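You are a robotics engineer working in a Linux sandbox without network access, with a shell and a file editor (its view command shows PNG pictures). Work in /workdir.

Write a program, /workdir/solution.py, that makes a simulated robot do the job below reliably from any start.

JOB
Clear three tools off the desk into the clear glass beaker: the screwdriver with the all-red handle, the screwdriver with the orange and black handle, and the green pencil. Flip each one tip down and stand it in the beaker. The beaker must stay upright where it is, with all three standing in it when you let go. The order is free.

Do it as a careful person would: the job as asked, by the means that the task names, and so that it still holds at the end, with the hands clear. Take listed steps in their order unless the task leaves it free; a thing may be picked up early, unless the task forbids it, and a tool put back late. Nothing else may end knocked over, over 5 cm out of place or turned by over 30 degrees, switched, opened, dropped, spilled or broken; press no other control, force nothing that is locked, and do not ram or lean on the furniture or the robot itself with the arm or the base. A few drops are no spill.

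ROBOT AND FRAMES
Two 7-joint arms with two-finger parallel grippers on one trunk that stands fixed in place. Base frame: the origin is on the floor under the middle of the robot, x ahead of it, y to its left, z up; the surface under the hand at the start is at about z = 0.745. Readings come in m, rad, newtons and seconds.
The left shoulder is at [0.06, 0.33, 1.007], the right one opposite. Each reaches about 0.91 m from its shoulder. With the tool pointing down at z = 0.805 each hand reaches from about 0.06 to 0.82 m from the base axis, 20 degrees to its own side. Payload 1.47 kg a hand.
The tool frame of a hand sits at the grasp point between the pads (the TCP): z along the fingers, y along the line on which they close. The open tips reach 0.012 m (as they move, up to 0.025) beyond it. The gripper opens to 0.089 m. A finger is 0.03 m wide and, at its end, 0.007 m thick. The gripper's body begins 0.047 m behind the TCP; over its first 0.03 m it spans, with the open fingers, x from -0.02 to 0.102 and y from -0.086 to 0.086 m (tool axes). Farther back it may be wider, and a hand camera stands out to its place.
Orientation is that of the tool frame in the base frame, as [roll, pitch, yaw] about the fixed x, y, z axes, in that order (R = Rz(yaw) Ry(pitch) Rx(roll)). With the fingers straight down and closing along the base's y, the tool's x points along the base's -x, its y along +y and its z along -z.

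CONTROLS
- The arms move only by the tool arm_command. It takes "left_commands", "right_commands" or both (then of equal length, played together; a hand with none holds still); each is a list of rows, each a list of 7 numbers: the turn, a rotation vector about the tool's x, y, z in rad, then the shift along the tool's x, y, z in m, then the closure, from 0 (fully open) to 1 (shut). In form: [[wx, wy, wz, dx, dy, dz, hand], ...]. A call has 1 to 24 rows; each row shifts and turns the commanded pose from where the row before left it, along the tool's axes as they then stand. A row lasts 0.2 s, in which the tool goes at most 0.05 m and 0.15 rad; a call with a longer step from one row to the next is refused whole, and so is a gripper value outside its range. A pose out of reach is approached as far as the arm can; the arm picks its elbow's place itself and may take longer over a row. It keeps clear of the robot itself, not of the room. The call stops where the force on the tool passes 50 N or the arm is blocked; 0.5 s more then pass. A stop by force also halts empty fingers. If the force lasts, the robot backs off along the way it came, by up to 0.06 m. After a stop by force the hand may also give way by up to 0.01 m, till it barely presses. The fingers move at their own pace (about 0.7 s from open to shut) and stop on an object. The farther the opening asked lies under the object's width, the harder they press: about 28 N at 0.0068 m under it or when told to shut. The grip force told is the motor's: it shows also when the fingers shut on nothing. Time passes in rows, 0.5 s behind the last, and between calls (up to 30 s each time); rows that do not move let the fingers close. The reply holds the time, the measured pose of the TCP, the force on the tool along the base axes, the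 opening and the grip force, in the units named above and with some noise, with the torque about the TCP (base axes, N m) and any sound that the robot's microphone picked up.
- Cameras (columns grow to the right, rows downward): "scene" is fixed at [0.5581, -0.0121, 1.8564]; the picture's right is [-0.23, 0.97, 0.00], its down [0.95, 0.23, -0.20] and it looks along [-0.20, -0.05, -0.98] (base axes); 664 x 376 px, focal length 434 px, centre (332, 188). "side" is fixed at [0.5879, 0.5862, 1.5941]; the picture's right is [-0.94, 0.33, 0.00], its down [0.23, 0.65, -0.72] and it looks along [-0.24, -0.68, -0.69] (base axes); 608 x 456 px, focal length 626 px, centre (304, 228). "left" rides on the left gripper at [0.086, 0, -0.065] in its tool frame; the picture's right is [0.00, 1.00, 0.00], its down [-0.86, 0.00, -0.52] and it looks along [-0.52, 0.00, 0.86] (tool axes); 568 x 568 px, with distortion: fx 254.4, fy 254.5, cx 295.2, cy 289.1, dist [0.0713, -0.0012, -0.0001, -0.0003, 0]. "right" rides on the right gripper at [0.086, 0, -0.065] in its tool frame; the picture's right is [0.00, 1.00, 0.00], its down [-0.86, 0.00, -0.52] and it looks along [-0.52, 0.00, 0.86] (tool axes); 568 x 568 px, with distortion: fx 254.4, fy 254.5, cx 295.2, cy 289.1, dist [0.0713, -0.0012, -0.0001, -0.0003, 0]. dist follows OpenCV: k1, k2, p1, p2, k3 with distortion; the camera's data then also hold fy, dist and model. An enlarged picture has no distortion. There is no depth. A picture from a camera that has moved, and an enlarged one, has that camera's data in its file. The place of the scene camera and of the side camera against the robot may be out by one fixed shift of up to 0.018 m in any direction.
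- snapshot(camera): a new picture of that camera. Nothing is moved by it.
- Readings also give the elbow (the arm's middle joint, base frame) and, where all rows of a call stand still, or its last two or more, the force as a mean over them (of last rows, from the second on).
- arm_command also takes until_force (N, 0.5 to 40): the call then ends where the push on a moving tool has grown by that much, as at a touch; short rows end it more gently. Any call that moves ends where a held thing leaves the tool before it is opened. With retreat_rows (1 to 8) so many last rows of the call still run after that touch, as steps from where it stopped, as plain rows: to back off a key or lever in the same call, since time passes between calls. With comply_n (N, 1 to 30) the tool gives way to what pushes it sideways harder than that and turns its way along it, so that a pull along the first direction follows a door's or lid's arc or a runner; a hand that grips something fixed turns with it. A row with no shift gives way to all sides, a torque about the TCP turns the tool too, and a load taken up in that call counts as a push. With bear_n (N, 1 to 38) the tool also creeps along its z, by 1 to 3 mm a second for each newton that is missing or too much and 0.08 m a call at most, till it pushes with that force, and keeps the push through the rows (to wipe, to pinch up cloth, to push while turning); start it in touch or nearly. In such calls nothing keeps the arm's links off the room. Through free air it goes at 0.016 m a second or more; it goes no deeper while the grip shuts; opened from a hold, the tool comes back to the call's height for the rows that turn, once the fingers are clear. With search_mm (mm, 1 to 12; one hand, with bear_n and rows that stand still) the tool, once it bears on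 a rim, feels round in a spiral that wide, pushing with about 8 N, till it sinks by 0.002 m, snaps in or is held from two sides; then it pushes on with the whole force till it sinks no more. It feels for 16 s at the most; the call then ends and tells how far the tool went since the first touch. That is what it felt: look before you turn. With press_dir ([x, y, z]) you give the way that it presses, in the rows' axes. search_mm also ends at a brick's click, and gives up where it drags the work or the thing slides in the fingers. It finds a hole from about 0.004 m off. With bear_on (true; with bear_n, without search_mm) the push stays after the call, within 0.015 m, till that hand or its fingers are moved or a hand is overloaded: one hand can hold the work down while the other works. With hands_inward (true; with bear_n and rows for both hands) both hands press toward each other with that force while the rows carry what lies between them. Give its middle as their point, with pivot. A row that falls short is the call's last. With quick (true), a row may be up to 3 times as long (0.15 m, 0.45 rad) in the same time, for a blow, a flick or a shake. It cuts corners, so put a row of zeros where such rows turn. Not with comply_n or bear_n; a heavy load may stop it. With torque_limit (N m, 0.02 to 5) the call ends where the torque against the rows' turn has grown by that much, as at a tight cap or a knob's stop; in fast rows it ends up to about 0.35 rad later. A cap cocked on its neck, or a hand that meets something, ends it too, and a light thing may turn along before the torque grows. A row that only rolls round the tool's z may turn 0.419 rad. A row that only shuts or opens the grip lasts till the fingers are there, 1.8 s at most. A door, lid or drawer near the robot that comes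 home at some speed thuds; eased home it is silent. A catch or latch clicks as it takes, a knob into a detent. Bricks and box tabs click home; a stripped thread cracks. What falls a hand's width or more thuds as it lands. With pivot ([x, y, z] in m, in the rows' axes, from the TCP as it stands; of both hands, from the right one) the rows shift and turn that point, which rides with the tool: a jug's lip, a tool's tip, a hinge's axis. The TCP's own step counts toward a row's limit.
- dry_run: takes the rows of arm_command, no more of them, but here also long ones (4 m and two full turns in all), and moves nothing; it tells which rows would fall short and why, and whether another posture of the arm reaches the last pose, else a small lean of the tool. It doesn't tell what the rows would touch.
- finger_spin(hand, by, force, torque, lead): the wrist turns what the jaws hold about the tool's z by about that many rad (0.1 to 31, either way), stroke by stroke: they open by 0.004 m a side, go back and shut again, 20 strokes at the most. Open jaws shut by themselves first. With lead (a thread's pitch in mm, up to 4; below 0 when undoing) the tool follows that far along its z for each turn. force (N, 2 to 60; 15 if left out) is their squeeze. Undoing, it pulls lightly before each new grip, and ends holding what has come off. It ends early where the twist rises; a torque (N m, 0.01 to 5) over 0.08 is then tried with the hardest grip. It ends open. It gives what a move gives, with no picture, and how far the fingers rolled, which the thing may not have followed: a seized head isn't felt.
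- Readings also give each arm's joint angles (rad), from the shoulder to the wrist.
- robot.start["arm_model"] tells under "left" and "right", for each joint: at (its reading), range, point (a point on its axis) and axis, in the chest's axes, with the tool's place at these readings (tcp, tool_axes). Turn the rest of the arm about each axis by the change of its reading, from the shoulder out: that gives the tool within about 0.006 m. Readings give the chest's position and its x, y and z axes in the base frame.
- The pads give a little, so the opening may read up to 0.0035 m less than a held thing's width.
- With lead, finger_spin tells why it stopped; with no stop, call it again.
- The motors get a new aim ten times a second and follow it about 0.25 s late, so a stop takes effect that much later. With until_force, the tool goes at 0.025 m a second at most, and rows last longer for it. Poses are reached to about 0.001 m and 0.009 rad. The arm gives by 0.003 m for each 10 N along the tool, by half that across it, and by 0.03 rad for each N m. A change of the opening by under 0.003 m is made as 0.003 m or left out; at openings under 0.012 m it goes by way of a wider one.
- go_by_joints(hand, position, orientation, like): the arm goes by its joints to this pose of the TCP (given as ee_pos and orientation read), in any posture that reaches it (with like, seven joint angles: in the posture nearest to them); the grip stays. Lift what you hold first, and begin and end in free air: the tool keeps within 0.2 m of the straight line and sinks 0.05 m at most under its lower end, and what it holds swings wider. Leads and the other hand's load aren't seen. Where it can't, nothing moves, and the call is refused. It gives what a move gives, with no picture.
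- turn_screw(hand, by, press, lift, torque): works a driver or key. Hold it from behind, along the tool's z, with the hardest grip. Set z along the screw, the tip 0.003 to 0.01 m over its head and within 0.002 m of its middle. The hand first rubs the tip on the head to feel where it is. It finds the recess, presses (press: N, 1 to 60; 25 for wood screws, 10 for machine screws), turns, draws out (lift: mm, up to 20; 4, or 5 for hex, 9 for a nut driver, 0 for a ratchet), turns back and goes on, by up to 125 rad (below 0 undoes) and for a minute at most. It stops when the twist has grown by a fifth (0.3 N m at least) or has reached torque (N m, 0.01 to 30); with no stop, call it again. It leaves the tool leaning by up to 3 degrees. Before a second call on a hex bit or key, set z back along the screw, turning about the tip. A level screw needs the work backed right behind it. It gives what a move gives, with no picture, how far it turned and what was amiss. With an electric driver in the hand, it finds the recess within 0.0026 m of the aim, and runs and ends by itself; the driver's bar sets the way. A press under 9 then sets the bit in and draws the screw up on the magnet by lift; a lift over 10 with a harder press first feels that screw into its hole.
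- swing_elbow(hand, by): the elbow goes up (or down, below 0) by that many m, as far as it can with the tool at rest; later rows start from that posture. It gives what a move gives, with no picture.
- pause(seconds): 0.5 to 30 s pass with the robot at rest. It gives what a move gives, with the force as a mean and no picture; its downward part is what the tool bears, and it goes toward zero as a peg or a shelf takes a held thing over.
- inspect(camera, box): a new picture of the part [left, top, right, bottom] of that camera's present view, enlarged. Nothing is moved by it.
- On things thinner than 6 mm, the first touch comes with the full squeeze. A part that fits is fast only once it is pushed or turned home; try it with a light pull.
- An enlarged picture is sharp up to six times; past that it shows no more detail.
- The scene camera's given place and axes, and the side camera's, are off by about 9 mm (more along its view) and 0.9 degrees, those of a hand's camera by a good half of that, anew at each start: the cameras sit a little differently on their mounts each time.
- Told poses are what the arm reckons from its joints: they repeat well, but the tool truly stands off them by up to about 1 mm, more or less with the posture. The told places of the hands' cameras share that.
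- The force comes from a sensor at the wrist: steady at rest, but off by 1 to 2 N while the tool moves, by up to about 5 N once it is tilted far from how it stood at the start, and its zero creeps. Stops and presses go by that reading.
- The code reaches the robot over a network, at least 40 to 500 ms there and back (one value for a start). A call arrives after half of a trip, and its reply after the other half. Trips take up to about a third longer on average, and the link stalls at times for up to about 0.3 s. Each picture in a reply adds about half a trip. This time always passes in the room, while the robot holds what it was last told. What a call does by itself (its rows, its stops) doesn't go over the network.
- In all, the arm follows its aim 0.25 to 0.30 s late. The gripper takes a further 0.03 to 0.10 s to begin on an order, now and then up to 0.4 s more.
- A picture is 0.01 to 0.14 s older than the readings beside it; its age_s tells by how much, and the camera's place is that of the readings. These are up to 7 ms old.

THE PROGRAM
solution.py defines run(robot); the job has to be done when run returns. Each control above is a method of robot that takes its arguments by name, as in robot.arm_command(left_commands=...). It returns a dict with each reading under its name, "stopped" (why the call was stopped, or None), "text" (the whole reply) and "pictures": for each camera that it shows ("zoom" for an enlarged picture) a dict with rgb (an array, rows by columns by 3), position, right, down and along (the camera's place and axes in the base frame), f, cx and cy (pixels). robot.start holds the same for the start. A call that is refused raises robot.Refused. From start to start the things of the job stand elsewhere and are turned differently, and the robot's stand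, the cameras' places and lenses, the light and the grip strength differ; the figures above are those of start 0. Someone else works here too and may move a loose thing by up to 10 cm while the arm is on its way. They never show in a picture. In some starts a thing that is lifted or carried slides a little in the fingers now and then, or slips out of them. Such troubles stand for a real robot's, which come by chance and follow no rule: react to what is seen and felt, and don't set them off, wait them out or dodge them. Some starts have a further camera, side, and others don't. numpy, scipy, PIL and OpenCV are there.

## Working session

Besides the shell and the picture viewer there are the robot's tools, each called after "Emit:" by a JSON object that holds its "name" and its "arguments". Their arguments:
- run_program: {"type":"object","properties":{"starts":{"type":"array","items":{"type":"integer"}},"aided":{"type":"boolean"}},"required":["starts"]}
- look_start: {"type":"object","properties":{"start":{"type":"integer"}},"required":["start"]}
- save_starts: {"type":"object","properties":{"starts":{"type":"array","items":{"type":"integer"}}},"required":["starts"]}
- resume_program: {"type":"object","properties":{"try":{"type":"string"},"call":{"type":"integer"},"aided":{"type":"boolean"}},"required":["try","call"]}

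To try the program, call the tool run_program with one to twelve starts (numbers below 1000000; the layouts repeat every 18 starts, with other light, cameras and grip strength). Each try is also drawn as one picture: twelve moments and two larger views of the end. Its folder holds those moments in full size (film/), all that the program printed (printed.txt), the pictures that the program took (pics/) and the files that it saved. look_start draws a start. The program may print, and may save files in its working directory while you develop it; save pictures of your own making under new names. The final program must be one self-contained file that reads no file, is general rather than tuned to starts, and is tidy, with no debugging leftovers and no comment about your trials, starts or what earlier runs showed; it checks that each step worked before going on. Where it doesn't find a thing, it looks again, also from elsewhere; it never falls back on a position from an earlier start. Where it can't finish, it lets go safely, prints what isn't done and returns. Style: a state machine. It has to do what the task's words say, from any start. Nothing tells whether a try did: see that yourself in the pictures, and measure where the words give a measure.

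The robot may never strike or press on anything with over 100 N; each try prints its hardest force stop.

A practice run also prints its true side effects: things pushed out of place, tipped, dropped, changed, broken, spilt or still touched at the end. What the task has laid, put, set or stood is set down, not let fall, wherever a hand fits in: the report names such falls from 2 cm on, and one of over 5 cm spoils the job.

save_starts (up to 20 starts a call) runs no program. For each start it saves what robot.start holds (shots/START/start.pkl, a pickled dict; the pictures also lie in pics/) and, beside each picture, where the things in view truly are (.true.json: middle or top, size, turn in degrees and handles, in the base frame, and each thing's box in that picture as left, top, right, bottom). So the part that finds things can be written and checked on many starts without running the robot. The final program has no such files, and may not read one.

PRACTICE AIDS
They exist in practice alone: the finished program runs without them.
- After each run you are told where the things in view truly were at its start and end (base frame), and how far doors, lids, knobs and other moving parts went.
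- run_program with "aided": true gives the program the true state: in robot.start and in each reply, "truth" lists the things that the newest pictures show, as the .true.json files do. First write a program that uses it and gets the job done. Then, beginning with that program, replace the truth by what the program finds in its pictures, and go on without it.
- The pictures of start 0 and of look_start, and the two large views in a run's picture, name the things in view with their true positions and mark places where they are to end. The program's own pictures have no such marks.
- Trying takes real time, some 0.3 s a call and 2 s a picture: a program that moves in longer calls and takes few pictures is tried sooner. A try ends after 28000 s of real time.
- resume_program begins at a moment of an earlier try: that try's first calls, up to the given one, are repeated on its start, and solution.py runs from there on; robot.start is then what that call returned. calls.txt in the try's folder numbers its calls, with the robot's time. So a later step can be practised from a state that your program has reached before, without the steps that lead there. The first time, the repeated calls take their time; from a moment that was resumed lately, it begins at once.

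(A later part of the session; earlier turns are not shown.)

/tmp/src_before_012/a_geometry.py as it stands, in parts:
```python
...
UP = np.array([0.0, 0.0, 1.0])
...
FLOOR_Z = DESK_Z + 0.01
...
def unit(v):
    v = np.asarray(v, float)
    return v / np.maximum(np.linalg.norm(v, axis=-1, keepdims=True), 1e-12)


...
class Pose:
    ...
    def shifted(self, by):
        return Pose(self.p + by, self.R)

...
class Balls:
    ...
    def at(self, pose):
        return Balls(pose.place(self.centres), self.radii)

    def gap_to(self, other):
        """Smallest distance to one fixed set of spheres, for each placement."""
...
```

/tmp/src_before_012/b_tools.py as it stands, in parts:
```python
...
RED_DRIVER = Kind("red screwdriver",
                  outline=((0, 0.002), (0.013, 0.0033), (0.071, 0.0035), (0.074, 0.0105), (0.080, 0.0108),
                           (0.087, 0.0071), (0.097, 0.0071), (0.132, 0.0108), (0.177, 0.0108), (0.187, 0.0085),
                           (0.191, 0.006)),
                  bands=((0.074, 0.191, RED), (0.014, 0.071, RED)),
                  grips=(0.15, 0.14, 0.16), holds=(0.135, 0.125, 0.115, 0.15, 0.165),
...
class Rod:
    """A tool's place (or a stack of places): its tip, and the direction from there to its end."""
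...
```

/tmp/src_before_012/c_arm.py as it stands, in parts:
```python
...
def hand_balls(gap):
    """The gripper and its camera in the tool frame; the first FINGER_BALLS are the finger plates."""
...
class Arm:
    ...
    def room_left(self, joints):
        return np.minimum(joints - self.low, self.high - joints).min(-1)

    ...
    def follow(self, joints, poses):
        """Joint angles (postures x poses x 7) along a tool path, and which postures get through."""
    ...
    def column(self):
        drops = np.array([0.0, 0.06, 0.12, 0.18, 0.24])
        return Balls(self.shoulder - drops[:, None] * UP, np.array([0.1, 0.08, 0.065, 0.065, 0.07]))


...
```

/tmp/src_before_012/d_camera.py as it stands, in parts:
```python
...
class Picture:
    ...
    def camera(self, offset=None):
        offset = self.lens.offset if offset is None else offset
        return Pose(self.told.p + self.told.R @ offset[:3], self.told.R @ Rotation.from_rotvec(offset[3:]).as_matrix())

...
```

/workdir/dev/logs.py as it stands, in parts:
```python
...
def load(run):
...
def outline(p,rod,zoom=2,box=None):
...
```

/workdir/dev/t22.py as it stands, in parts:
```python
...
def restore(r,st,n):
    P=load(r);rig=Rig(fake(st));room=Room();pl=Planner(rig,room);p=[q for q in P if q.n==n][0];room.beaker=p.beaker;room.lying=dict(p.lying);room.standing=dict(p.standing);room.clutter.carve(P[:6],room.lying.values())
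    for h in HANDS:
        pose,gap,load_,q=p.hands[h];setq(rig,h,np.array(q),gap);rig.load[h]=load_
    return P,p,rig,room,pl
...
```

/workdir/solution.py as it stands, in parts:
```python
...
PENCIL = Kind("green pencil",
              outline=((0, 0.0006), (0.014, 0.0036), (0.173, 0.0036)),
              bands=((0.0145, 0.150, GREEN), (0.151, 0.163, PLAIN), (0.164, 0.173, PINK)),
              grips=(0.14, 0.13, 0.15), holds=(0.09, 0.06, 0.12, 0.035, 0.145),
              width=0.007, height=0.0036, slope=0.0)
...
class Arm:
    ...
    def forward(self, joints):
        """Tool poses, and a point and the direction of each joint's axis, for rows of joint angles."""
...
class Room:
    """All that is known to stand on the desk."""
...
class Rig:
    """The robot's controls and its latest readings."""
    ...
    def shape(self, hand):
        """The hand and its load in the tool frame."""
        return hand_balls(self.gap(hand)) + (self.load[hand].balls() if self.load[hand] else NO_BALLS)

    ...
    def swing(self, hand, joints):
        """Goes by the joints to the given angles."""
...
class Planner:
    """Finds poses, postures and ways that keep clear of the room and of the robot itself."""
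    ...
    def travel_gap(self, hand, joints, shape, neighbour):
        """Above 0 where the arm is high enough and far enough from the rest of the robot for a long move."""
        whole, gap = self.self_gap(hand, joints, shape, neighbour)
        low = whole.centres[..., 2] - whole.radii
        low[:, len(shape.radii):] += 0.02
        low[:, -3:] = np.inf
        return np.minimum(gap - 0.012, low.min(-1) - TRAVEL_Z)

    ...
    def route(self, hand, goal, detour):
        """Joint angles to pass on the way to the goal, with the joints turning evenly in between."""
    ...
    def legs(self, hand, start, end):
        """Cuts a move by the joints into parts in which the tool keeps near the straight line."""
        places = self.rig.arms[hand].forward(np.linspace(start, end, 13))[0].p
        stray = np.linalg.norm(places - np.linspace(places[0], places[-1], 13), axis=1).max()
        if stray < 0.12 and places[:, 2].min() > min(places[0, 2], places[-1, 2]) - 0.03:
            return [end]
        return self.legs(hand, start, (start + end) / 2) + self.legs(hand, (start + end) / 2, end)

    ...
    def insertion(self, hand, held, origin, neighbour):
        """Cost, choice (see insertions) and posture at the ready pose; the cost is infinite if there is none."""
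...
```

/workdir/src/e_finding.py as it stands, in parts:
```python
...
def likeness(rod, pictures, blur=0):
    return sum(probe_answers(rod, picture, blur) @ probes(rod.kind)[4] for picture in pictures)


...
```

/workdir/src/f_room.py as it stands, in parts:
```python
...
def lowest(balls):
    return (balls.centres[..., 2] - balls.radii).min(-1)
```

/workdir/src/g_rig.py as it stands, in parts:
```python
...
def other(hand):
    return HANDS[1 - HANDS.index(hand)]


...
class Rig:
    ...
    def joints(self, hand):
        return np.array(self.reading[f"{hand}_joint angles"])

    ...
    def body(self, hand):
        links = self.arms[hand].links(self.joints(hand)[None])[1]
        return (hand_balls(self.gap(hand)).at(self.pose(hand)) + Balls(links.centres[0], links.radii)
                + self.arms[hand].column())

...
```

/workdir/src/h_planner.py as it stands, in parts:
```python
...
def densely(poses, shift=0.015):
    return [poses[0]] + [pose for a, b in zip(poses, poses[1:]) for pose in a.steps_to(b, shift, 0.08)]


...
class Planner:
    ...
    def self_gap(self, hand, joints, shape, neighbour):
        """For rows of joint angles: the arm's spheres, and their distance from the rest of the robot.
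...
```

View /workdir/runs/012_start54/film.png

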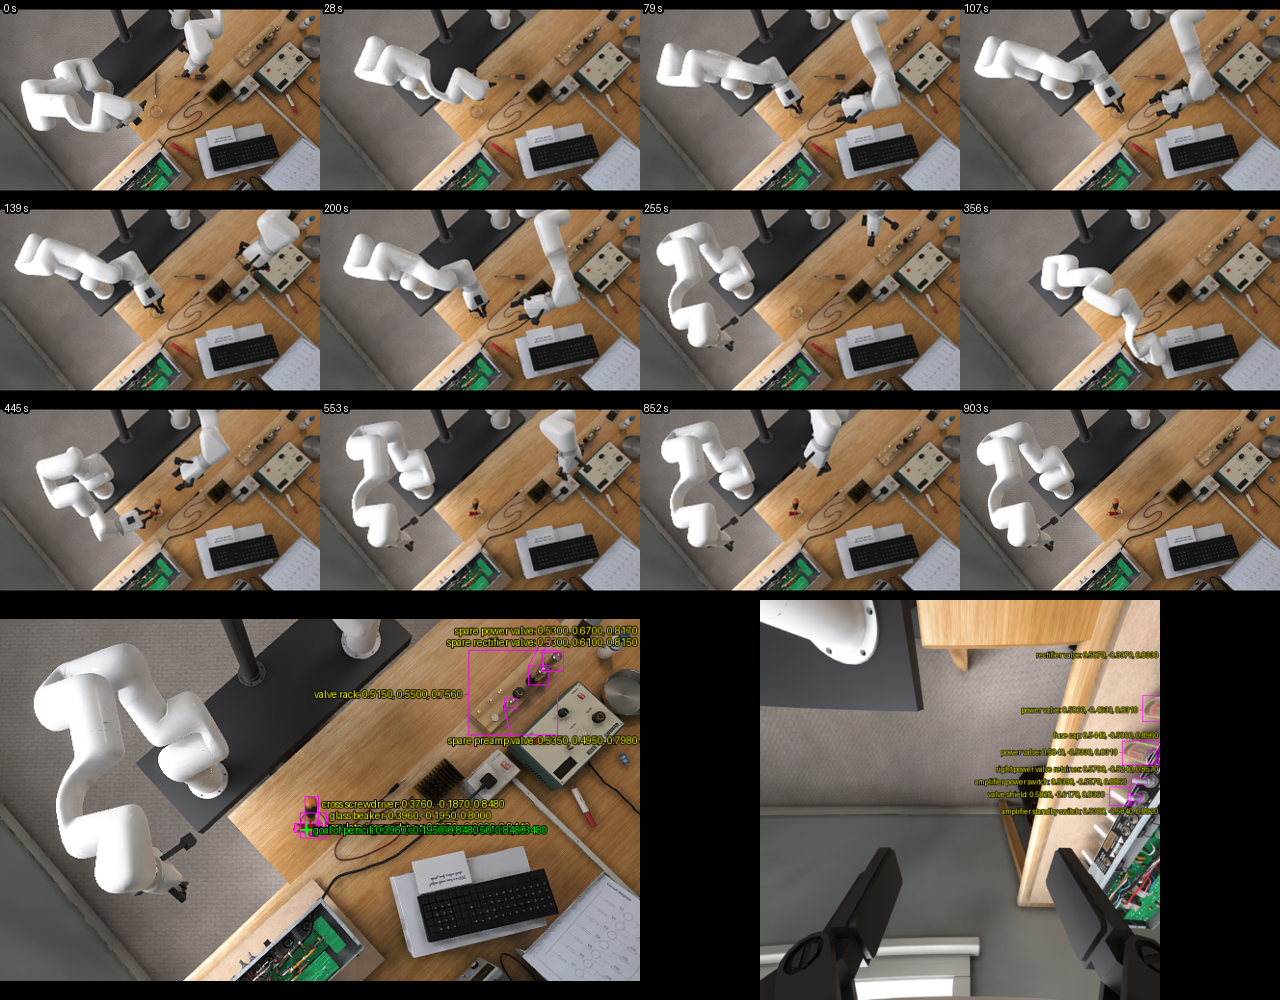

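```bash
cd /workdir && cat dev/logs.py dev/t22.py; cat dev/t15.py | head -60; ls runs/012_start54/pics | head -5; ls runs/012_start54; sed -n 200,240p runs/012_start54/calls.txt | cut -c1-200
```

```text
exec(open('dev/common.py').read())
from PIL import Image
KN={k.name:k for k in KINDS}
def un(x):
    if isinstance(x,(tuple,list)) and x and isinstance(x[0],str) and x[0]=='rod':return Rod(KN[x[1]],x[2],x[3])
    if isinstance(x,(tuple,list)) and x and isinstance(x[0],str) and x[0]=='pose':return Pose(x[1],x[2])
    if isinstance(x,dict):return {KN.get(k,k):un(v) for k,v in x.items()}
    if isinstance(x,list):return [un(v) for v in x]
    return x
def load(run):
    L=pickle.load(open(f'runs/{run}/log.pkl','rb'));files=sorted(f for f in glob.glob(f'runs/{run}/pics/*.png') if '/000_' not in f and 'zoom' not in f)
    lens={h:Lens() for h in HANDS};out=[]
    for e,f in zip(L,files):
        n,meta,hand,T,fresh,hands,beaker,ly,st=e[:9];assert hand in f,(f,hand)
        d=json.load(open(f[:-3]+'json'));d['rgb']=np.array(Image.open(f).convert('RGB'))
        lens[hand].offset,lens[hand].wood=meta[1],meta[2]
        p=Picture(d,lens[hand],Balls(meta[3],meta[4]),Balls(meta[5],meta[6]))
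        p.n,p.hand,p.T,p.fresh,p.hands,p.beaker,p.lying,p.standing,p.file=n,hand,T,fresh,un(hands),beaker,un(ly),un(st),f
        p.state=e[9] if len(e)>9 else None
        out.append(p)
    return out
def outline(p,rod,zoom=2,box=None):
    im=cv2.resize(p.rgb,None,fx=zoom,fy=zoom,interpolation=cv2.INTER_CUBIC)[...,::-1].copy()
    pl=np.arange(0,rod.kind.length+1e-4,0.002);c=rod.points(pl);v=p.camera().p-c;a=unit(np.cross(rod.axis,v));r=rod.kind.radius(pl)[:,None]
    for s in (-1,1):
        for q in (p.project(c+s*r*a)+.5)*zoom-.5:cv2.circle(im,tuple(np.round(q*8).astype(int)),6,(255,255,0),-1,cv2.LINE_AA,3)
    for b in rod.kind.bands:
        for pp in b[:2]:
            cc=rod.points([pp])[0];ac=unit(np.cross(rod.axis,p.camera().p-cc));f=np.cross(ac,rod.axis);t=np.linspace(-1.57,1.57,13)[:,None]
            for q in (p.project(cc+rod.kind.radius(pp)*(np.cos(t)*f+np.sin(t)*ac))+.5)*zoom-.5:cv2.circle(im,tuple(np.round(q*8).astype(int)),6,(255,0,255),-1,cv2.LINE_AA,3)
    if box is not None:
        m=p.project(rod.points([box[0]]))[0]*zoom;w,h=box[1:];x=int(np.clip(m[0]-w/2,0,im.shape[1]-w));y=int(np.clip(m[1]-h/2,0,im.shape[0]-h));im=im[y:y+h,x:x+w]
    return im
exec(open('dev/logs.py').read());exec(open('dev/t15.py').read().split("if __name__")[0].split('\n',1)[1])
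def restore(r,st,n):
    P=load(r);rig=Rig(fake(st));room=Room();pl=Planner(rig,room);p=[q for q in P if q.n==n][0];room.beaker=p.beaker;room.lying=dict(p.lying);room.standing=dict(p.standing);room.clutter.carve(P[:6],room.lying.values())
    for h in HANDS:
        pose,gap,load_,q=p.hands[h];setq(rig,h,np.array(q),gap);rig.load[h]=load_
    return P,p,rig,room,pl
if __name__=='__main__':
  for r,st,n,h in (('010_start29',11,109,'left'),('010_start34',16,88,'left')):
    P,p,rig,room,pl=restore(r,st,n);arm=rig.arms[h];q=rig.joints(h);print(q,arm.room_left(q),arm.low,arm.high)
    pose=rig.pose(h);poses=[pose,pose.shifted(-0.12*UP),pose.shifted(-0.12*UP-0.07*pose.R[:,2]),pose.shifted(0.0*UP-0.07*pose.R[:,2])]
    track,fine=arm.follow(q[None],densely(poses,0.025));flat=track[0]
    whole,gap=pl.self_gap(h,flat,hand_balls(0.04)[-3:],rig.body(other(h)))
    print(fine,arm.room_left(flat).round(2),'\nself',gap.round(3),'\nnb',whole.gap_to(rig.body(other(h))).round(3),'\nroom',room.gap(whole).round(3),room.gap(whole[3:]).round(3),lowest(whole).round(3))
exec(open('dev/common.py').read())
class FakeRobot: pass
def fake(st):
    r=FakeRobot();r.start=pickle.load(open(f'shots/{st}/start.pkl','rb'));return r
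def setq(rig,h,q,gap=None):
    rig.reading=dict(rig.reading);p=rig.arms[h].pose(q)
    rig.reading[h+'_joint angles']=q.tolist();rig.reading[h+'_ee_pos']=p.p.tolist();rig.reading[h+'_orientation']=Rotation.from_matrix(p.R).as_euler('xyz').tolist()
    if gap is not None:rig.reading[h+'_finger_gap']=gap
def parkq(pl,h):
    sg=side_of(h);return pl.posture(h,[Pose(np.array([0.27,sg*0.5,1.08]),frame(-UP,np.array([0,-sg,0.])))],hand_balls(FULL_GAP),NO_BALLS)[1]
warnings.simplefilter('ignore')
if __name__=='__main__':
  for st in [int(a) for a in sys.argv[1:]] or STARTS:
    pics,lens,T=cal_pics(st);rig=Rig(fake(st));room=Room();pl=Planner(rig,room)
    room.beaker=np.array(T['glass beaker']['centre'])*[1,1,0]+FLOOR_Z*UP
    for k in KINDS:room.lying[k]=fit_lying(true_rod(k,T[TRUE[k]]),pics)
    room.clutter.carve(pics,room.lying.values())
    print('START',st,room.beaker)
    for k in (PENCIL,ORANGE_DRIVER,RED_DRIVER):
        for h in HANDS:setq(rig,h,parkq(pl,h),FULL_GAP)
        t0=time.time();rod=room.lying[k];G=pl.grasps(rod);t1=time.time();opts=[]
        for h in HANDS:
            nb=rig.body(other(h));c,g,q=pl.pick(h,rod,G,nb)
            if not np.isfinite(c):print('  ',k.name[:6],h,'no pick',len(G));continue
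            held=rod.seen_from(g.pose(rod));c2,ch,q2=pl.insertion(h,held,q,nb)
            print('  ',k.name[:6],h,'pick %.2f'%c,np.degrees([g.tilt,g.roll]),g.place,g.opening,'gap %.3f'%pl.grasp_gap(g,rod),'ins %.2f'%c2,ch)
            opts.append((c+c2,h,g,q,held,ch,q2))
        c,h,g,q,held,ch,q2=min(opts,key=lambda o:o[0]);t2=time.time()
        r1=pl.route(h,q,False);setq(rig,h,q,k.width);rig.load[h]=held;del room.lying[k];r2=pl.route(h,q2,False);setq(rig,h,q2);t3=time.time()
        way=insertions(ch[None],held,room.beaker)[0];w=pl.lookout(other(h),way);t4=time.time();r3=pl.route(other(h),w,False);setq(rig,other(h),w)
        ch2=pl.adjusted(h,ch);t5=time.time()
        print('     ->',h,len(r1),len(r2),len(r3),'z hand',way.seated.R[:,2],'dq',np.abs(q2-q).max().round(2),'adj',ch2,'t',np.diff([t0,t1,t2,t3,t4,t5]).round(1))
        rig.load[h]=None;room.standing[k]=held.at(way.seated)
000_left.json
000_left.png
000_right.json
000_right.png
000_scene.json
calls.txt
debug.txt
film
film.png
log.pkl
pics
printed.txt
solution.py
200 419.2 s snapshot
201 422.2 s go_by_joints
202 423.7 s go_by_joints
203 425.4 s go_by_joints
204 428.8 s go_by_joints
205 429.1 s snapshot
206 429.6 s snapshot
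207 432.8 s arm_command
208 433.1 s snapshot
209 433.5 s snapshot
210 436.0 s arm_command
211 436.3 s snapshot
212 436.8 s snapshot
213 440.4 s arm_command
214 440.7 s snapshot
215 441.2 s snapshot
216 444.6 s arm_command
217 446.4 s arm_command
218 446.7 s snapshot
219 447.1 s snapshot
220 452.5 s arm_command
221 455.1 s go_by_joints
222 457.2 s go_by_joints
223 459.9 s go_by_joints
224 461.7 s go_by_joints
225 462.0 s snapshot
226 462.5 s snapshot
227 465.8 s arm_command
228 466.1 s snapshot
229 466.6 s snapshot
230 468.8 s arm_command
231 469.1 s snapshot
232 469.6 s snapshot
233 473.2 s arm_command
234 473.5 s snapshot
235 473.9 s snapshot
236 477.4 s arm_command
237 480.2 s arm_command
238 481.4 s arm_command
239 483.8 s arm_command
240 487.6 s arm_command
```

```bash
cd /workdir && cat > dev/t30.py <<'EOF'
exec(open('dev/logs.py').read())
P=load('012_start54');by={p.n:p for p in P}
ims=[]
good=Rod(RED_DRIVER,np.array([0.1316,-0.0002,0.0993]),unit(np.array([-0.8675,-0.0048,-0.4973])))
for a,b,bad in ((205,206,Rod(RED_DRIVER,np.array([0.1388,-0.0016,0.0848]),unit(np.array([-0.9158,-0.0003,-0.4015])))),(211,212,Rod(RED_DRIVER,np.array([0.1383,-0.0017,0.0862]),unit(np.array([-0.9019,-0.0003,-0.432]))))):
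    pose=by[a].hands['right'][0];row=[]
    print('eye in tool frame',(by[a].camera().p-pose.p)@pose.R)
    for h in (bad,good):
        rod=h.at(pose);print([likeness(rod[None],[by[n]]) for n in (a,b)])
        for n in (a,b):row.append(cv2.resize(outline(by[n],rod,3 if n==a else 1.5,(0.1,450,450) if n==a else (0.08,600,600)),(400,400)))
    ims.append(np.hstack(row))
cv2.imwrite('dev/m.png',np.vstack(ims))
EOF
python3 dev/t30.py
```

```text
eye in tool frame [-0.1125  0.0513  0.2564]
[array([0.6917]), array([0.7487])]
[array([0.4856]), array([0.6315])]
eye in tool frame [-0.1867  0.1202  0.1965]
[array([0.6554]), array([0.6779])]
[array([0.1955]), array([0.5171])]
```

View /workdir/dev/m.png

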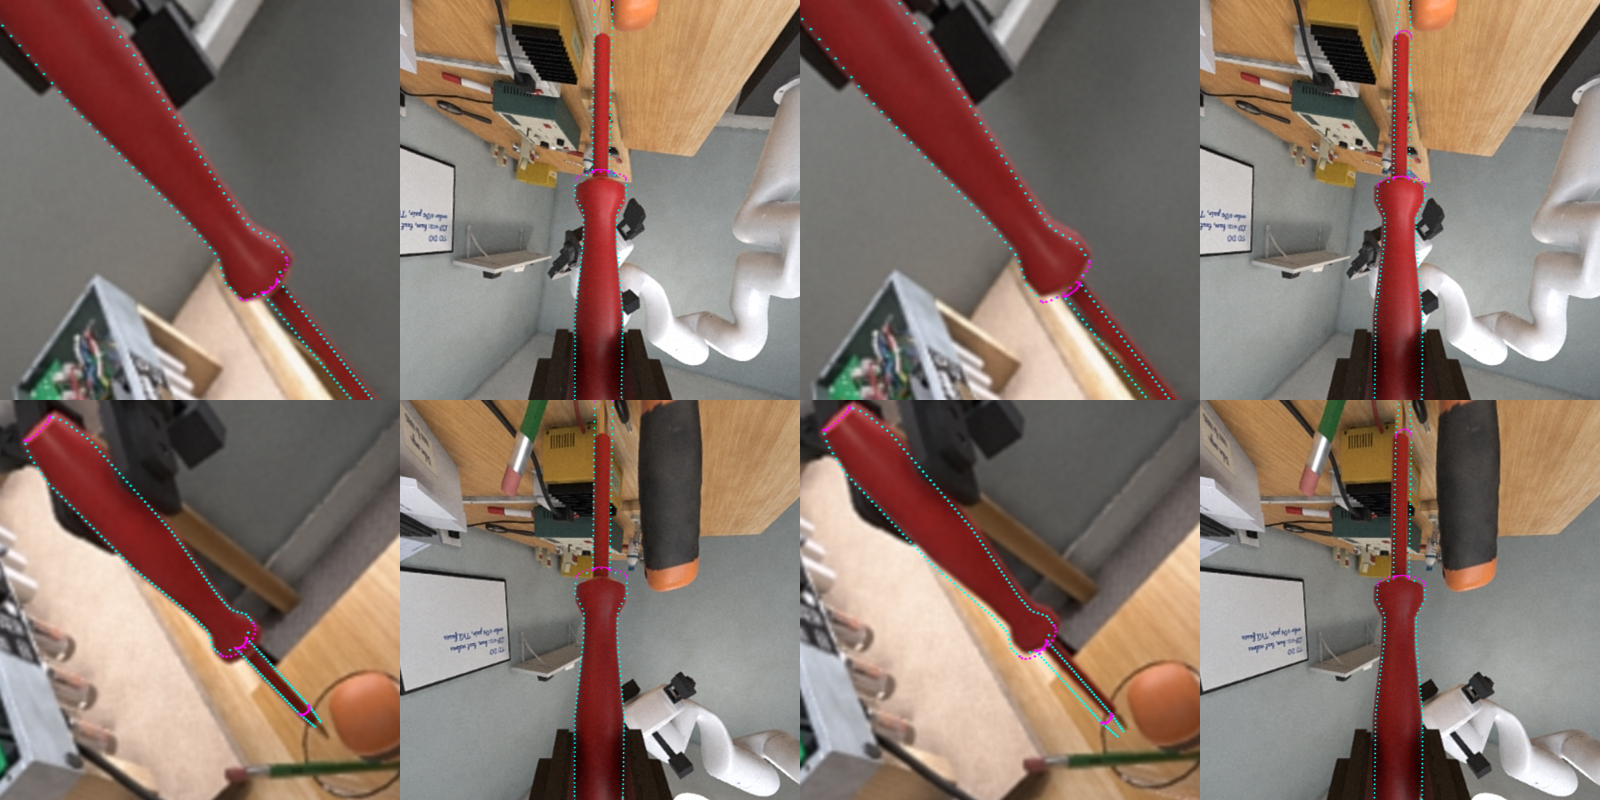

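```bash
cd /workdir && cat dev/common.py; ls shots | tr '\n' ' '; grep -n "TROUBLE\|!!" runs/012_start62/debug.txt | cut -c1-150; grep -c "refused" runs/01[012]_start*/debug.txt; cat > dev/t31.py <<'EOF'
exec(open('dev/t22.py').read().split("if __name__=='__main__':\n  for r,st")[0])
for r,st,n,h in (('012_start54',0,38,'right'),('012_start54',0,50,'right'),('012_start54',0,66,'right'),('012_start51',15,206,'left')):
    P,p,rig,room,pl=restore(r,st,n);arm=rig.arms[h];q=rig.joints(h);print(r,n,q.round(2),arm.room_left(q))
    held=rig.load[h];rod=held.at(rig.pose(h));drop=(rod.tip[2]-FLOOR_Z)
    pose=rig.pose(h);s=pose.shifted(-drop*UP);poses=[pose,s,s.shifted(-0.07*pose.R[:,2])]
    track,fine=arm.follow(q[None],densely(poses,0.025));flat=track[0]
    whole,gap=pl.self_gap(h,flat,hand_balls(0.04)[-3:],rig.body(other(h)))
    print(fine,arm.room_left(flat).round(2),'\nself',gap.round(3),'\nnb',whole.gap_to(rig.body(other(h))).round(3),'\ncol other',whole.gap_to(rig.arms[other(h)].column()).round(3),'\nroom',room.gap(whole).round(3),room.gap(whole[3:]).round(3),lowest(whole).round(3))
print(P[0].T['pencil'])
EOF
python3 dev/t31.py
```

```text
import pickle,time,glob,json,os,sys
for f in sorted(glob.glob('src/[a-h]_*.py')): exec(open(f).read())
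np.set_printoptions(precision=4,suppress=True,linewidth=200)
NAMES={'pencil':'pencil','red screwdriver':'insulated screwdriver','orange screwdriver':'cross screwdriver'}
def survey_pics(path):
    L=pickle.load(open(path,'rb'));lens={h:Lens() for h in HANDS};out=[];T={}
    for note,cam,data,truth,hands in L:
        for t in truth:T.setdefault(t['name'],t)
        if cam in HANDS:
            p,R,g=hands[cam];hb=hand_balls(g);hb=hb[hb.centres[:,0]<0.04]
            pic=Picture(data,lens[cam],NO_BALLS,hb.at(Pose(p,R)));pic.cam=cam;pic.note=note;pic.truth={t['name']:t for t in truth};out.append(pic)
    return out,lens,T
def true_lying(t):
    L={'p':0.172,'i':0.19,'c':0.204}[t['name'][0]]
    u=heading(np.radians(t['yaw']-(90 if t['name'][0]=='i' else 0)))
    return np.array(t['centre'])+u*L/2,-u
def cal_pics(st):
    pics,lens,T=survey_pics(f'runs/006_start{st}/log.pkl');c=pickle.load(open('dev/cal.pkl','rb'))[st]
    for h in HANDS:lens[h].offset,lens[h].wood=c[h]
    return pics,lens,T
STARTS=(1,2,3,5,7,10,14,15,17)
TRUE={PENCIL:'pencil',RED_DRIVER:'insulated screwdriver',ORANGE_DRIVER:'cross screwdriver'}
def true_rod(kind,t):
    tip,ax=true_lying(t);return Rod(kind,tip,ax)
0 1 10 11 12 13 14 15 16 17 2 3 4 5 6 7 8 9 37:   TROUBLE lift Trouble('the left hand did not get through (stopped in row 8 (left hand): the held thing left the tool; the commanded pose is now t
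102:   TROUBLE insert Trouble('the way into the beaker is not as it was')
runs/010_start21/debug.txt:0
runs/010_start27/debug.txt:1
runs/010_start29/debug.txt:0
runs/010_start30/debug.txt:0
runs/010_start31/debug.txt:1
runs/010_start34/debug.txt:0
runs/011_start37/debug.txt:0
runs/011_start38/debug.txt:0
runs/011_start41/debug.txt:0
runs/011_start43/debug.txt:1
runs/011_start46/debug.txt:0
runs/011_start50/debug.txt:1
runs/012_start51/debug.txt:34
runs/012_start53/debug.txt:0
runs/012_start54/debug.txt:0
runs/012_start58/debug.txt:1
runs/012_start60/debug.txt:0
runs/012_start62/debug.txt:0
012_start54 38 [ 0.67 -0.79  0.04  2.86 -1.37  0.76 -1.32] 0.30005000000000015
[ True] [0.3  0.28 0.26 0.25 0.24 0.24 0.25 0.2  0.16 0.12] 
self [0.055 0.048 0.043 0.04  0.039 0.039 0.041 0.027 0.015 0.005] 
nb [0.198 0.199 0.202 0.208 0.215 0.224 0.234 0.245 0.257 0.27 ] 
col other [0.367 0.361 0.357 0.354 0.351 0.35  0.35  0.341 0.333 0.327] 
room [0.064 0.066 0.067 0.069 0.071 0.073 0.075 0.073 0.07  0.068] [0.064 0.066 0.067 0.069 0.071 0.073 0.075 0.073 0.07  0.068] [0.958 0.96  0.962 0.965 0.966 0.944 0.921 0.932 0.942 0.953]
012_start54 50 [ 0.37 -0.74  0.25  2.87 -1.4   0.55 -1.25] 0.29105000000000025
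[ True] [0.29 0.28 0.27 0.27 0.27 0.28 0.23 0.18 0.13] 
self [0.052 0.049 0.047 0.047 0.048 0.049 0.035 0.021 0.007] 
nb [0.191 0.189 0.19  0.193 0.198 0.205 0.218 0.232 0.247] 
col other [0.363 0.359 0.355 0.353 0.352 0.351 0.343 0.335 0.328] 
room [0.066 0.067 0.069 0.071 0.073 0.075 0.073 0.07  0.067] [0.066 0.067 0.069 0.071 0.073 0.075 0.073 0.07  0.067] [0.96  0.962 0.965 0.966 0.943 0.92  0.93  0.94  0.95 ]
012_start54 66 [ 0.19 -0.63  0.41  2.88 -1.58  0.47 -0.98] 0.27705
[ True] [0.28 0.28 0.28 0.29 0.23 0.18 0.12] 
self [0.049 0.049 0.05  0.052 0.037 0.021 0.006] 
nb [0.189 0.195 0.202 0.21  0.223 0.237 0.252] 
col other [0.359 0.357 0.356 0.355 0.346 0.338 0.331] 
room [0.069 0.071 0.073 0.074 0.072 0.069 0.065] [0.069 0.071 0.073 0.074 0.072 0.069 0.065] [0.964 0.966 0.945 0.925 0.936 0.946 0.957]
012_start51 206 [ 0.55  0.45  0.97  2.04 -1.48  1.75 -0.89] 1.11505
[ True] [1.12 1.11 1.11 1.11 1.13 1.15 1.17] 
self [ 0.028  0.025  0.025  0.027  0.012 -0.    -0.011] 
nb [0.053 0.05  0.05  0.052 0.037 0.025 0.014] 
col other [0.053 0.05  0.05  0.052 0.037 0.025 0.014] 
room [0.115 0.114 0.114 0.112 0.11  0.108 0.107] [0.115 0.114 0.114 0.114 0.114 0.114 0.114] [0.97  0.952 0.931 0.909 0.917 0.924 0.931]
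{'name': 'pencil', 'centre': [0.31, -0.261, 0.749], 'size': [0.172, 0.008, 0.008], 'yaw': 55.0, 'tilt': 0, 'foot_top_z': [0.745, 0.753]}
```

```bash
cd /workdir && sed -n 26,45p runs/012_start51/calls.txt; grep -n "swing loaded" runs/012_start51/debug.txt | head -8; cat src/*.py > solution.py && cat >> solution.py <<'EOF'

def run(robot):
    import pickle
    np.set_printoptions(precision=3,suppress=True,linewidth=190)
    print(sorted(robot.start.keys()))
    if 'arm_model' not in robot.start: robot.start['arm_model']=pickle.load(open('/workdir/shots/15/start.pkl','rb'))['arm_model']
    rig=Rig(robot);room=Room();pl=Planner(rig,room);h='right';arm=rig.arms[h]
    rig.asked_gap[h]=0
    rig.load[h]=Rod(PENCIL,np.array([0.1283,0.0015,0.0773]),unit(np.array([-0.9364,-0.0039,-0.3509])))
    q=rig.joints(h);print(q,rig.pose(h),arm.low,arm.high)
    print('gap',pl.self_gap(h,q[None],rig.shape(h),rig.body('left'))[1],pl.travel_gap(h,q[None],rig.shape(h),rig.body('left')))
    r=robot.dry_run(right_commands=[[0,0,0,0,0,-0.02,1],[0,0,0,0,0,-0.2,1],[0,0,0,0,0,-0.5,1]])
    print({k:v for k,v in r.items() if k!='pictures'})
    r=robot.dry_run(right_commands=[[0,0,0,0,0,0.01,1]])
    print({k:v for k,v in r.items() if k!='pictures'})
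    room.beaker=np.array([0.4079,-0.0402,0.755])
    for i in range(3):
        c,ch,goal=pl.insertion(h,rig.load[h],q,rig.body('left'))
        R=pl.route(h,goal,False);legs=pl.legs(h,q,R[0]);print('goal',goal,'route',R,'legs',legs)
        P=arm.forward(np.linspace(q,legs[0],7))[0].p;print(P.T, pl.self_gap(h,np.linspace(q,legs[0],7),rig.shape(h),rig.body('left'))[1])
        try: rig.swing(h,legs[0]);print('ok');return
        except robot.Refused as e:print('refused',e)
    for j in range(7):
        for s in (-0.1,0.1):
            g=rig.joints(h).copy();g[j]+=s
            try: rig.swing(h,g);print(j,s,'ok',rig.joints(h)-g)
            except robot.Refused as e:print(j,s,'refused',e)
EOF
```

```text
26 60.7 s arm_command
27 61.8 s arm_command
28 63.5 s arm_command
29 67.5 s arm_command
30 67.7 s snapshot
31 70.9 s go_by_joints
32 82.5 s go_by_joints
33 91.7 s go_by_joints
34 94.7 s go_by_joints
35 99.1 s arm_command
36 101.2 s arm_command
37 103.6 s arm_command
38 105.0 s arm_command
39 106.9 s arm_command
40 111.3 s arm_command
41 111.5 s snapshot
42 114.7 s go_by_joints
43 114.9 s snapshot
44 117.1 s arm_command
45 120.9 s arm_command
14:    swing loaded [ 0.27 -0.31  1.01] [ 0.46 -0.2   1.09] dq 0.9 t 3.4
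40:    swing loaded [ 0.46 -0.2   1.09] [ 0.56 -0.14  1.17] dq 0.5 t 11.6
63:    swing loaded [ 0.56 -0.14  1.11] [ 0.57 -0.01  1.17] dq 0.4 t 9.2
64:    swing loaded [ 0.35 -0.01  1.02] [0.57 0.22 1.1 ] dq 0.9 t 3.0
92:    swing loaded [ 0.35 -0.03  1.02] [0.49 0.22 1.13] dq 2.2 t 5.4
115:    swing loaded [ 0.29 -0.06  1.02] [0.37 0.01 1.14] dq 3.4 t 7.1
141:    swing loaded [ 0.61 -0.18  1.01] [ 0.64 -0.03  1.08] dq 0.9 t 3.7
142:    swing loaded [ 0.37 -0.03  1.02] [0.61 0.21 1.08] dq 1.3 t 2.5
```

Emit:
{"name": "resume_program", "arguments": {"try": "012_start51", "call": 31}}

```text
start 51: the program ran to its end; ended at 88 s after 19 calls; force stops 0; side effects: pencil is still touched; picture: runs/013_start51/film.png
truly, at the start (base frame, m): insulated screwdriver middle [0.678, -0.185, 0.755], turned 103.0 degrees; glass beaker middle [0.408, -0.041, 0.8], turned -10.0 degrees; cross screwdriver middle [0.252, -0.014, 0.76], turned 136.0 degrees; pencil middle [0.31, -0.261, 0.749], turned 55.0 degrees; fuse cap middle [0.544, -0.45, 0.896], turned -91.0 degrees; amplifier power switch middle [0.539, -0.507, 0.886], turned to -18.0 degrees (shut -18.0, open 18.0); amplifier standby switch middle [0.538, -0.534, 0.892], turned to 18.0 degrees (shut -18.0, open 18.0); rectifier valve middle [0.587, -0.347, 0.833], turned -91.0 degrees; power valve middle [0.586, -0.413, 0.831], turned -91.0 degrees; speaker lead middle [0.524, -0.015, 0.748]; speaker plug middle [0.478, 0.13, 0.752], turned -177.0 degrees; power valve middle [0.584, -0.483, 0.831], turned -91.0 degrees; pine block middle [0.651, -0.315, 0.815], turned -94.0 degrees; amplifier cord middle [0.611, -0.028, 0.768]
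truly, at the end (base frame, m): insulated screwdriver middle [0.678, -0.185, 0.755], turned 103.0 degrees; glass beaker middle [0.408, -0.041, 0.8], turned -10.0 degrees; cross screwdriver middle [0.252, -0.014, 0.76], turned 136.0 degrees; pencil middle [0.487, -0.136, 1.082], turned 83.0 degrees; rectifier valve middle [0.587, -0.347, 0.833], turned -91.0 degrees; fuse cap middle [0.544, -0.45, 0.896], turned -91.0 degrees; pine block middle [0.651, -0.315, 0.815], turned -94.0 degrees; power valve middle [0.586, -0.413, 0.831], turned -91.0 degrees; amplifier power switch middle [0.539, -0.507, 0.886], turned to -18.0 degrees (shut -18.0, open 18.0); speaker lead middle [0.524, -0.015, 0.748]; amplifier cord middle [0.611, -0.028, 0.768]; amplifier standby switch middle [0.538, -0.534, 0.892], turned to 18.0 degrees (shut -18.0, open 18.0); reverb knob middle [0.734, -0.414, 0.89], turned to -50.0 degrees (shut -140.0, open 140.0); spare preamp valve middle [0.535, 0.545, 0.798], turned -90.0 degrees; power valve middle [0.584, -0.483, 0.831], turned -91.0 degrees; spare rectifier valve middle [0.53, 0.66, 0.815], turned -90.0 degrees
truly, parts that move: amplifier power switch turns from -18 (shut) to 18 (open) degrees: -18 at the start, -18 to -18 on the way, -18 at the end; amplifier standby switch turns from -18 (shut) to 18 (open) degrees: 18 at the start, 18 to 18 on the way, 18 at the end; bench outlet switch turns from -12 (shut) to 12 (open) degrees: -12 at the start, -12 to -12 on the way, -12 at the end; test button slides from 0 (shut) to 2 (open) mm: -0 at the start, -0 to -0 on the way, -0 at the end; reverb knob turns from -140 (shut) to 140 (open) degrees: -50 at the start, -50 to -50 on the way, -50 at the end; bass knob turns from -140 (shut) to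 140 (open) degrees: -50 at the start, -50 to -50 on the way, -50 at the end
nd 0.0 rad; no clear posture reaches the last pose from here)', 'right hand would fall short': 'row 3 (row 3: joint 5, 6 at its end (1 is at the shoulder); short by 0.278 m and 0.0 rad; no clear posture reaches the last pose from here)'}
{'stopped': None, 'text': 'every row is in reach', 'every row is in reach': ''}
goal [ 0.689 -0.355  0.108  2.228 -0.869  0.748 -1.834] route [array([ 0.689, -0.355,  0.108,  2.228, -0.869,  0.748, -1.834])] legs [array([ 0.689, -0.355,  0.108,  2.228, -0.869,  0.748, -1.834])]
[[ 0.462  0.502  0.526  0.535  0.53   0.509  0.468]
 [-0.196 -0.157 -0.124 -0.097 -0.074 -0.053 -0.033]
 [ 1.091  1.128  1.16   1.179  1.18   1.165  1.135]] [0.166 0.171 0.175 0.18  0.184 0.189 0.193]
refused it found no way there; nothing moved
goal [ 0.445 -0.331  0.391  2.179 -0.822  0.817 -1.834] route [array([ 0.445, -0.331,  0.391,  2.179, -0.822,  0.817, -1.834])] legs [array([ 0.445, -0.331,  0.391,  2.179, -0.822,  0.817, -1.834])]
[[ 0.462  0.506  0.532  0.541  0.533  0.506  0.459]
 [-0.196 -0.155 -0.119 -0.089 -0.063 -0.04  -0.019]
 [ 1.091  1.127  1.159  1.178  1.18   1.165  1.136]] [0.166 0.172 0.178 0.184 0.19  0.19  0.18 ]
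refused it found no way there; nothing moved
goal [ 0.633 -0.441  0.149  2.336 -0.893  0.6   -1.894] route [array([ 0.633, -0.441,  0.149,  2.336, -0.893,  0.6  , -1.894])] legs [array([ 0.633, -0.441,  0.149,  2.336, -0.893,  0.6  , -1.894])]
[[ 0.462  0.493  0.51   0.514  0.506  0.485  0.449]
 [-0.196 -0.154 -0.118 -0.089 -0.064 -0.044 -0.026]
 [ 1.091  1.124  1.152  1.17   1.173  1.161  1.136]] [0.166 0.167 0.168 0.169 0.17  0.172 0.173]
refused it found no way there; nothing moved
0 -0.1 ok [ 0.002  0.002 -0.003  0.     0.002  0.    -0.003]
0 0.1 ok [-0.004 -0.002  0.003  0.004  0.005  0.002 -0.004]
1 -0.1 ok [ 0.002  0.002 -0.003  0.    -0.001 -0.004  0.002]
1 0.1 ok [-0.006 -0.002  0.005  0.     0.    -0.003  0.002]
2 -0.1 ok [-0.036  0.002  0.025  0.     0.015 -0.019 -0.016]
2 0.1 ok [ 0.    -0.002  0.001  0.008  0.011  0.003 -0.01 ]
3 -0.1 ok [-0.007 -0.002  0.01  -0.003 -0.007  0.     0.012]
3 0.1 ok [ 0.007 -0.003 -0.006  0.005  0.003  0.007 -0.004]
4 -0.1 ok [-0.025  0.001  0.017  0.     0.01  -0.01  -0.008]
4 0.1 ok [ 0.025 -0.001 -0.019  0.002 -0.006  0.014  0.005]
5 -0.1 ok [ 0.017  0.005 -0.014 -0.002 -0.005  0.005  0.003]
5 0.1 ok [-0.016  0.002  0.009  0.     0.008 -0.012 -0.008]
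6 -0.1 ok [ 0.018  0.003 -0.014 -0.003 -0.01   0.005  0.009]
6 0.1 ok [-0.018 -0.007  0.019  0.003  0.007 -0.002 -0.002]
```

```bash
cd /workdir && head -12 runs/013_start51/printed.txt | cut -c1-700; cat runs/013_start51/calls.txt | tail -20
```

```text
['arm_model', 'chest axes', 'chest position', 'left_contact_force', 'left_ee_pos', 'left_elbow', 'left_finger_gap', 'left_gripper_force', 'left_joint angles', 'left_moment', 'left_orientation', 'pictures', 'right_contact_force', 'right_ee_pos', 'right_elbow', 'right_finger_gap', 'right_gripper_force', 'right_joint angles', 'right_moment', 'right_orientation', 'stopped', 'text', 'time_s']
[-0.298 -0.431  0.15   2.37  -2.025 -0.672  0.724] Pose(p=array([ 0.463, -0.196,  1.091]), R=array([[-0.17 ,  0.688,  0.706],
       [ 0.885, -0.208,  0.416],
       [ 0.433,  0.696, -0.573]])) [-3.054 -2.025 -3.054 -0.052 -3.054 -1.658 -3.054] [3.054 2.059 3.054 3.159 3.054 3.107 3.054]
gap [0.166] [0.089]
{'stopped': None, 'text': 'right hand would fall short: row 3 (row 3: joint 5, 6 at its end (1 is at the shoulder); short by 0.278 m and 0.0 rad; no clear posture reaches the last pose from here)', 'right hand would fall short': 'row 3 (row 3: joint 5, 6 at its end (1 is at the shoulder); short by 0.278 m and 0.0 rad; no clear posture reaches the last pose from here)'}
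{'stopped': None, 'text': 'every row is in reach', 'every row is in reach': ''}
goal [ 0.689 -0.355  0.108  2.228 -0.869  0.748 -1.834] route [array([ 0.689, -0.355,  0.108,  2.228, -0.869,  0.748, -1.834])] legs [array([ 0.689, -0.355,  0.108,  2.228, -0.869,  0.748, -1.834])]
[[ 0.462  0.502  0.526  0.535  0.53   0.509  0.468]
 [-0.196 -0.157 -0.124 -0.097 -0.074 -0.053 -0.033]
 [ 1.091  1.128  1.16   1.179  1.18   1.165  1.135]] [0.166 0.171 0.175 0.18  0.184 0.189 0.193]
refused it found no way there; nothing moved
28 63.5 s arm_command
29 67.5 s arm_command
30 67.7 s snapshot
31 69.7 s go_by_joints
32 70.5 s dry_run
33 70.6 s dry_run
34 74.7 s go_by_joints
35 75.7 s go_by_joints
36 76.8 s go_by_joints
37 77.8 s go_by_joints
38 78.9 s go_by_joints
39 80.0 s go_by_joints
40 81.0 s go_by_joints
41 82.0 s go_by_joints
42 83.0 s go_by_joints
43 84.1 s go_by_joints
44 85.2 s go_by_joints
45 86.2 s go_by_joints
46 87.3 s go_by_joints
47 88.3 s go_by_joints
```

```bash
cd /workdir && cat src/*.py > solution.py && cat >> solution.py <<'EOF'

def run(robot):
    np.set_printoptions(precision=3,suppress=True,linewidth=190)
    rig=Rig(robot);room=Room();pl=Planner(rig,room);h='right';arm=rig.arms[h]
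    rig.asked_gap[h]=0
    q=rig.joints(h);goal=np.array([ 0.689,-0.355,0.108,2.228,-0.869,0.748,-1.834])
    def go(g,tag):
        t=rig.reading['time_s']
        try: rig.swing(h,g);print(tag,'ok',(rig.joints(h)-g).round(2),'%.1f'%(rig.reading['time_s']-t));return True
        except robot.Refused as e:print(tag,'refused');return False
    for f in (0.9,0.75,0.6,0.5,0.4,0.3,0.2):
        if go(q+f*(goal-q),f):break
    go(q,'back')
    for f in np.arange(0.1,1.01,0.1):go(q+f*(goal-q),'step %.1f'%f)
    go(q,'back whole')
EOF
```

```text
(no output)
```

Emit:
{"name": "resume_program", "arguments": {"try": "012_start51", "call": 31}}

```text
start 51: the program ran to its end; ended at 87 s after 18 calls; force stops 0; side effects: pencil is still touched; picture: runs/014_start51/film.png
truly, at the start (base frame, m): insulated screwdriver middle [0.678, -0.185, 0.755], turned 103.0 degrees; glass beaker middle [0.408, -0.041, 0.8], turned -10.0 degrees; cross screwdriver middle [0.252, -0.014, 0.76], turned 136.0 degrees; pencil middle [0.31, -0.261, 0.749], turned 55.0 degrees; fuse cap middle [0.544, -0.45, 0.896], turned -91.0 degrees; amplifier power switch middle [0.539, -0.507, 0.886], turned to -18.0 degrees (shut -18.0, open 18.0); amplifier standby switch middle [0.538, -0.534, 0.892], turned to 18.0 degrees (shut -18.0, open 18.0); rectifier valve middle [0.587, -0.347, 0.833], turned -91.0 degrees; power valve middle [0.586, -0.413, 0.831], turned -91.0 degrees; speaker lead middle [0.524, -0.015, 0.748]; speaker plug middle [0.478, 0.13, 0.752], turned -177.0 degrees; power valve middle [0.584, -0.483, 0.831], turned -91.0 degrees; pine block middle [0.651, -0.315, 0.815], turned -94.0 degrees; amplifier cord middle [0.611, -0.028, 0.768]
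truly, at the end (base frame, m): insulated screwdriver middle [0.678, -0.185, 0.755], turned 103.0 degrees; glass beaker middle [0.408, -0.041, 0.8], turned -10.0 degrees; cross screwdriver middle [0.252, -0.014, 0.76], turned 136.0 degrees; pencil middle [0.476, -0.031, 1.07], turned 173.0 degrees; blackened fuse middle [0.487, 0.515, 0.779], turned -90.0 degrees; glass fuse middle [0.487, 0.56, 0.779], turned -90.0 degrees; note pad middle [0.738, 0.022, 0.857], turned -121.0 degrees; speaker lead middle [0.524, -0.015, 0.748]; amplifier cord middle [0.611, -0.028, 0.768]; spare preamp valve middle [0.535, 0.545, 0.798], turned -90.0 degrees; spare rectifier valve middle [0.53, 0.66, 0.815], turned -90.0 degrees; speaker plug middle [0.478, 0.13, 0.752], turned -177.0 degrees; valve rack middle [0.515, 0.6, 0.756], turned -90.0 degrees; spare power valve middle [0.53, 0.72, 0.817], turned -90.0 degrees; dummy load middle [0.558, 0.21, 0.781], turned -90.0 degrees
truly, parts that move: amplifier power switch turns from -18 (shut) to 18 (open) degrees: -18 at the start, -18 to -18 on the way, -18 at the end; amplifier standby switch turns from -18 (shut) to 18 (open) degrees: 18 at the start, 18 to 18 on the way, 18 at the end; reverb knob turns from -140 (shut) to 140 (open) degrees: -50 at the start, -50 to -50 on the way, -50 at the end
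0.9 refused
0.75 refused
0.6 refused
0.5 refused
0.4 refused
0.3 ok [-0.01  0.    0.   -0.   -0.   -0.   -0.  ] 3.3
back ok [-0.01 -0.    0.01  0.    0.    0.    0.  ] 1.9
step 0.1 ok [ 0.   -0.   -0.    0.01  0.01  0.   -0.01] 1.2
step 0.2 ok [-0.   -0.    0.   -0.   -0.01  0.    0.01] 1.2
step 0.3 ok [-0.02  0.    0.01 -0.   -0.   -0.01  0.01] 1.2
step 0.4 ok [ 0.    0.   -0.   -0.01 -0.04  0.01  0.04] 1.2
step 0.5 ok [-0.04 -0.    0.03  0.    0.03 -0.01 -0.02] 1.3
step 0.6 ok [-0.01 -0.    0.01  0.   -0.01 -0.    0.01] 1.2
step 0.7 ok [-0.03 -0.    0.03  0.    0.01 -0.01 -0.  ] 1.2
step 0.8 ok [-0.04 -0.    0.04  0.    0.02 -0.01 -0.01] 1.2
step 0.9 ok [ 0.    0.   -0.    0.   -0.01  0.    0.01] 1.3
step 1.0 ok [-0.01 -0.    0.01  0.    0.01 -0.   -0.01] 1.2
back whole refused
```

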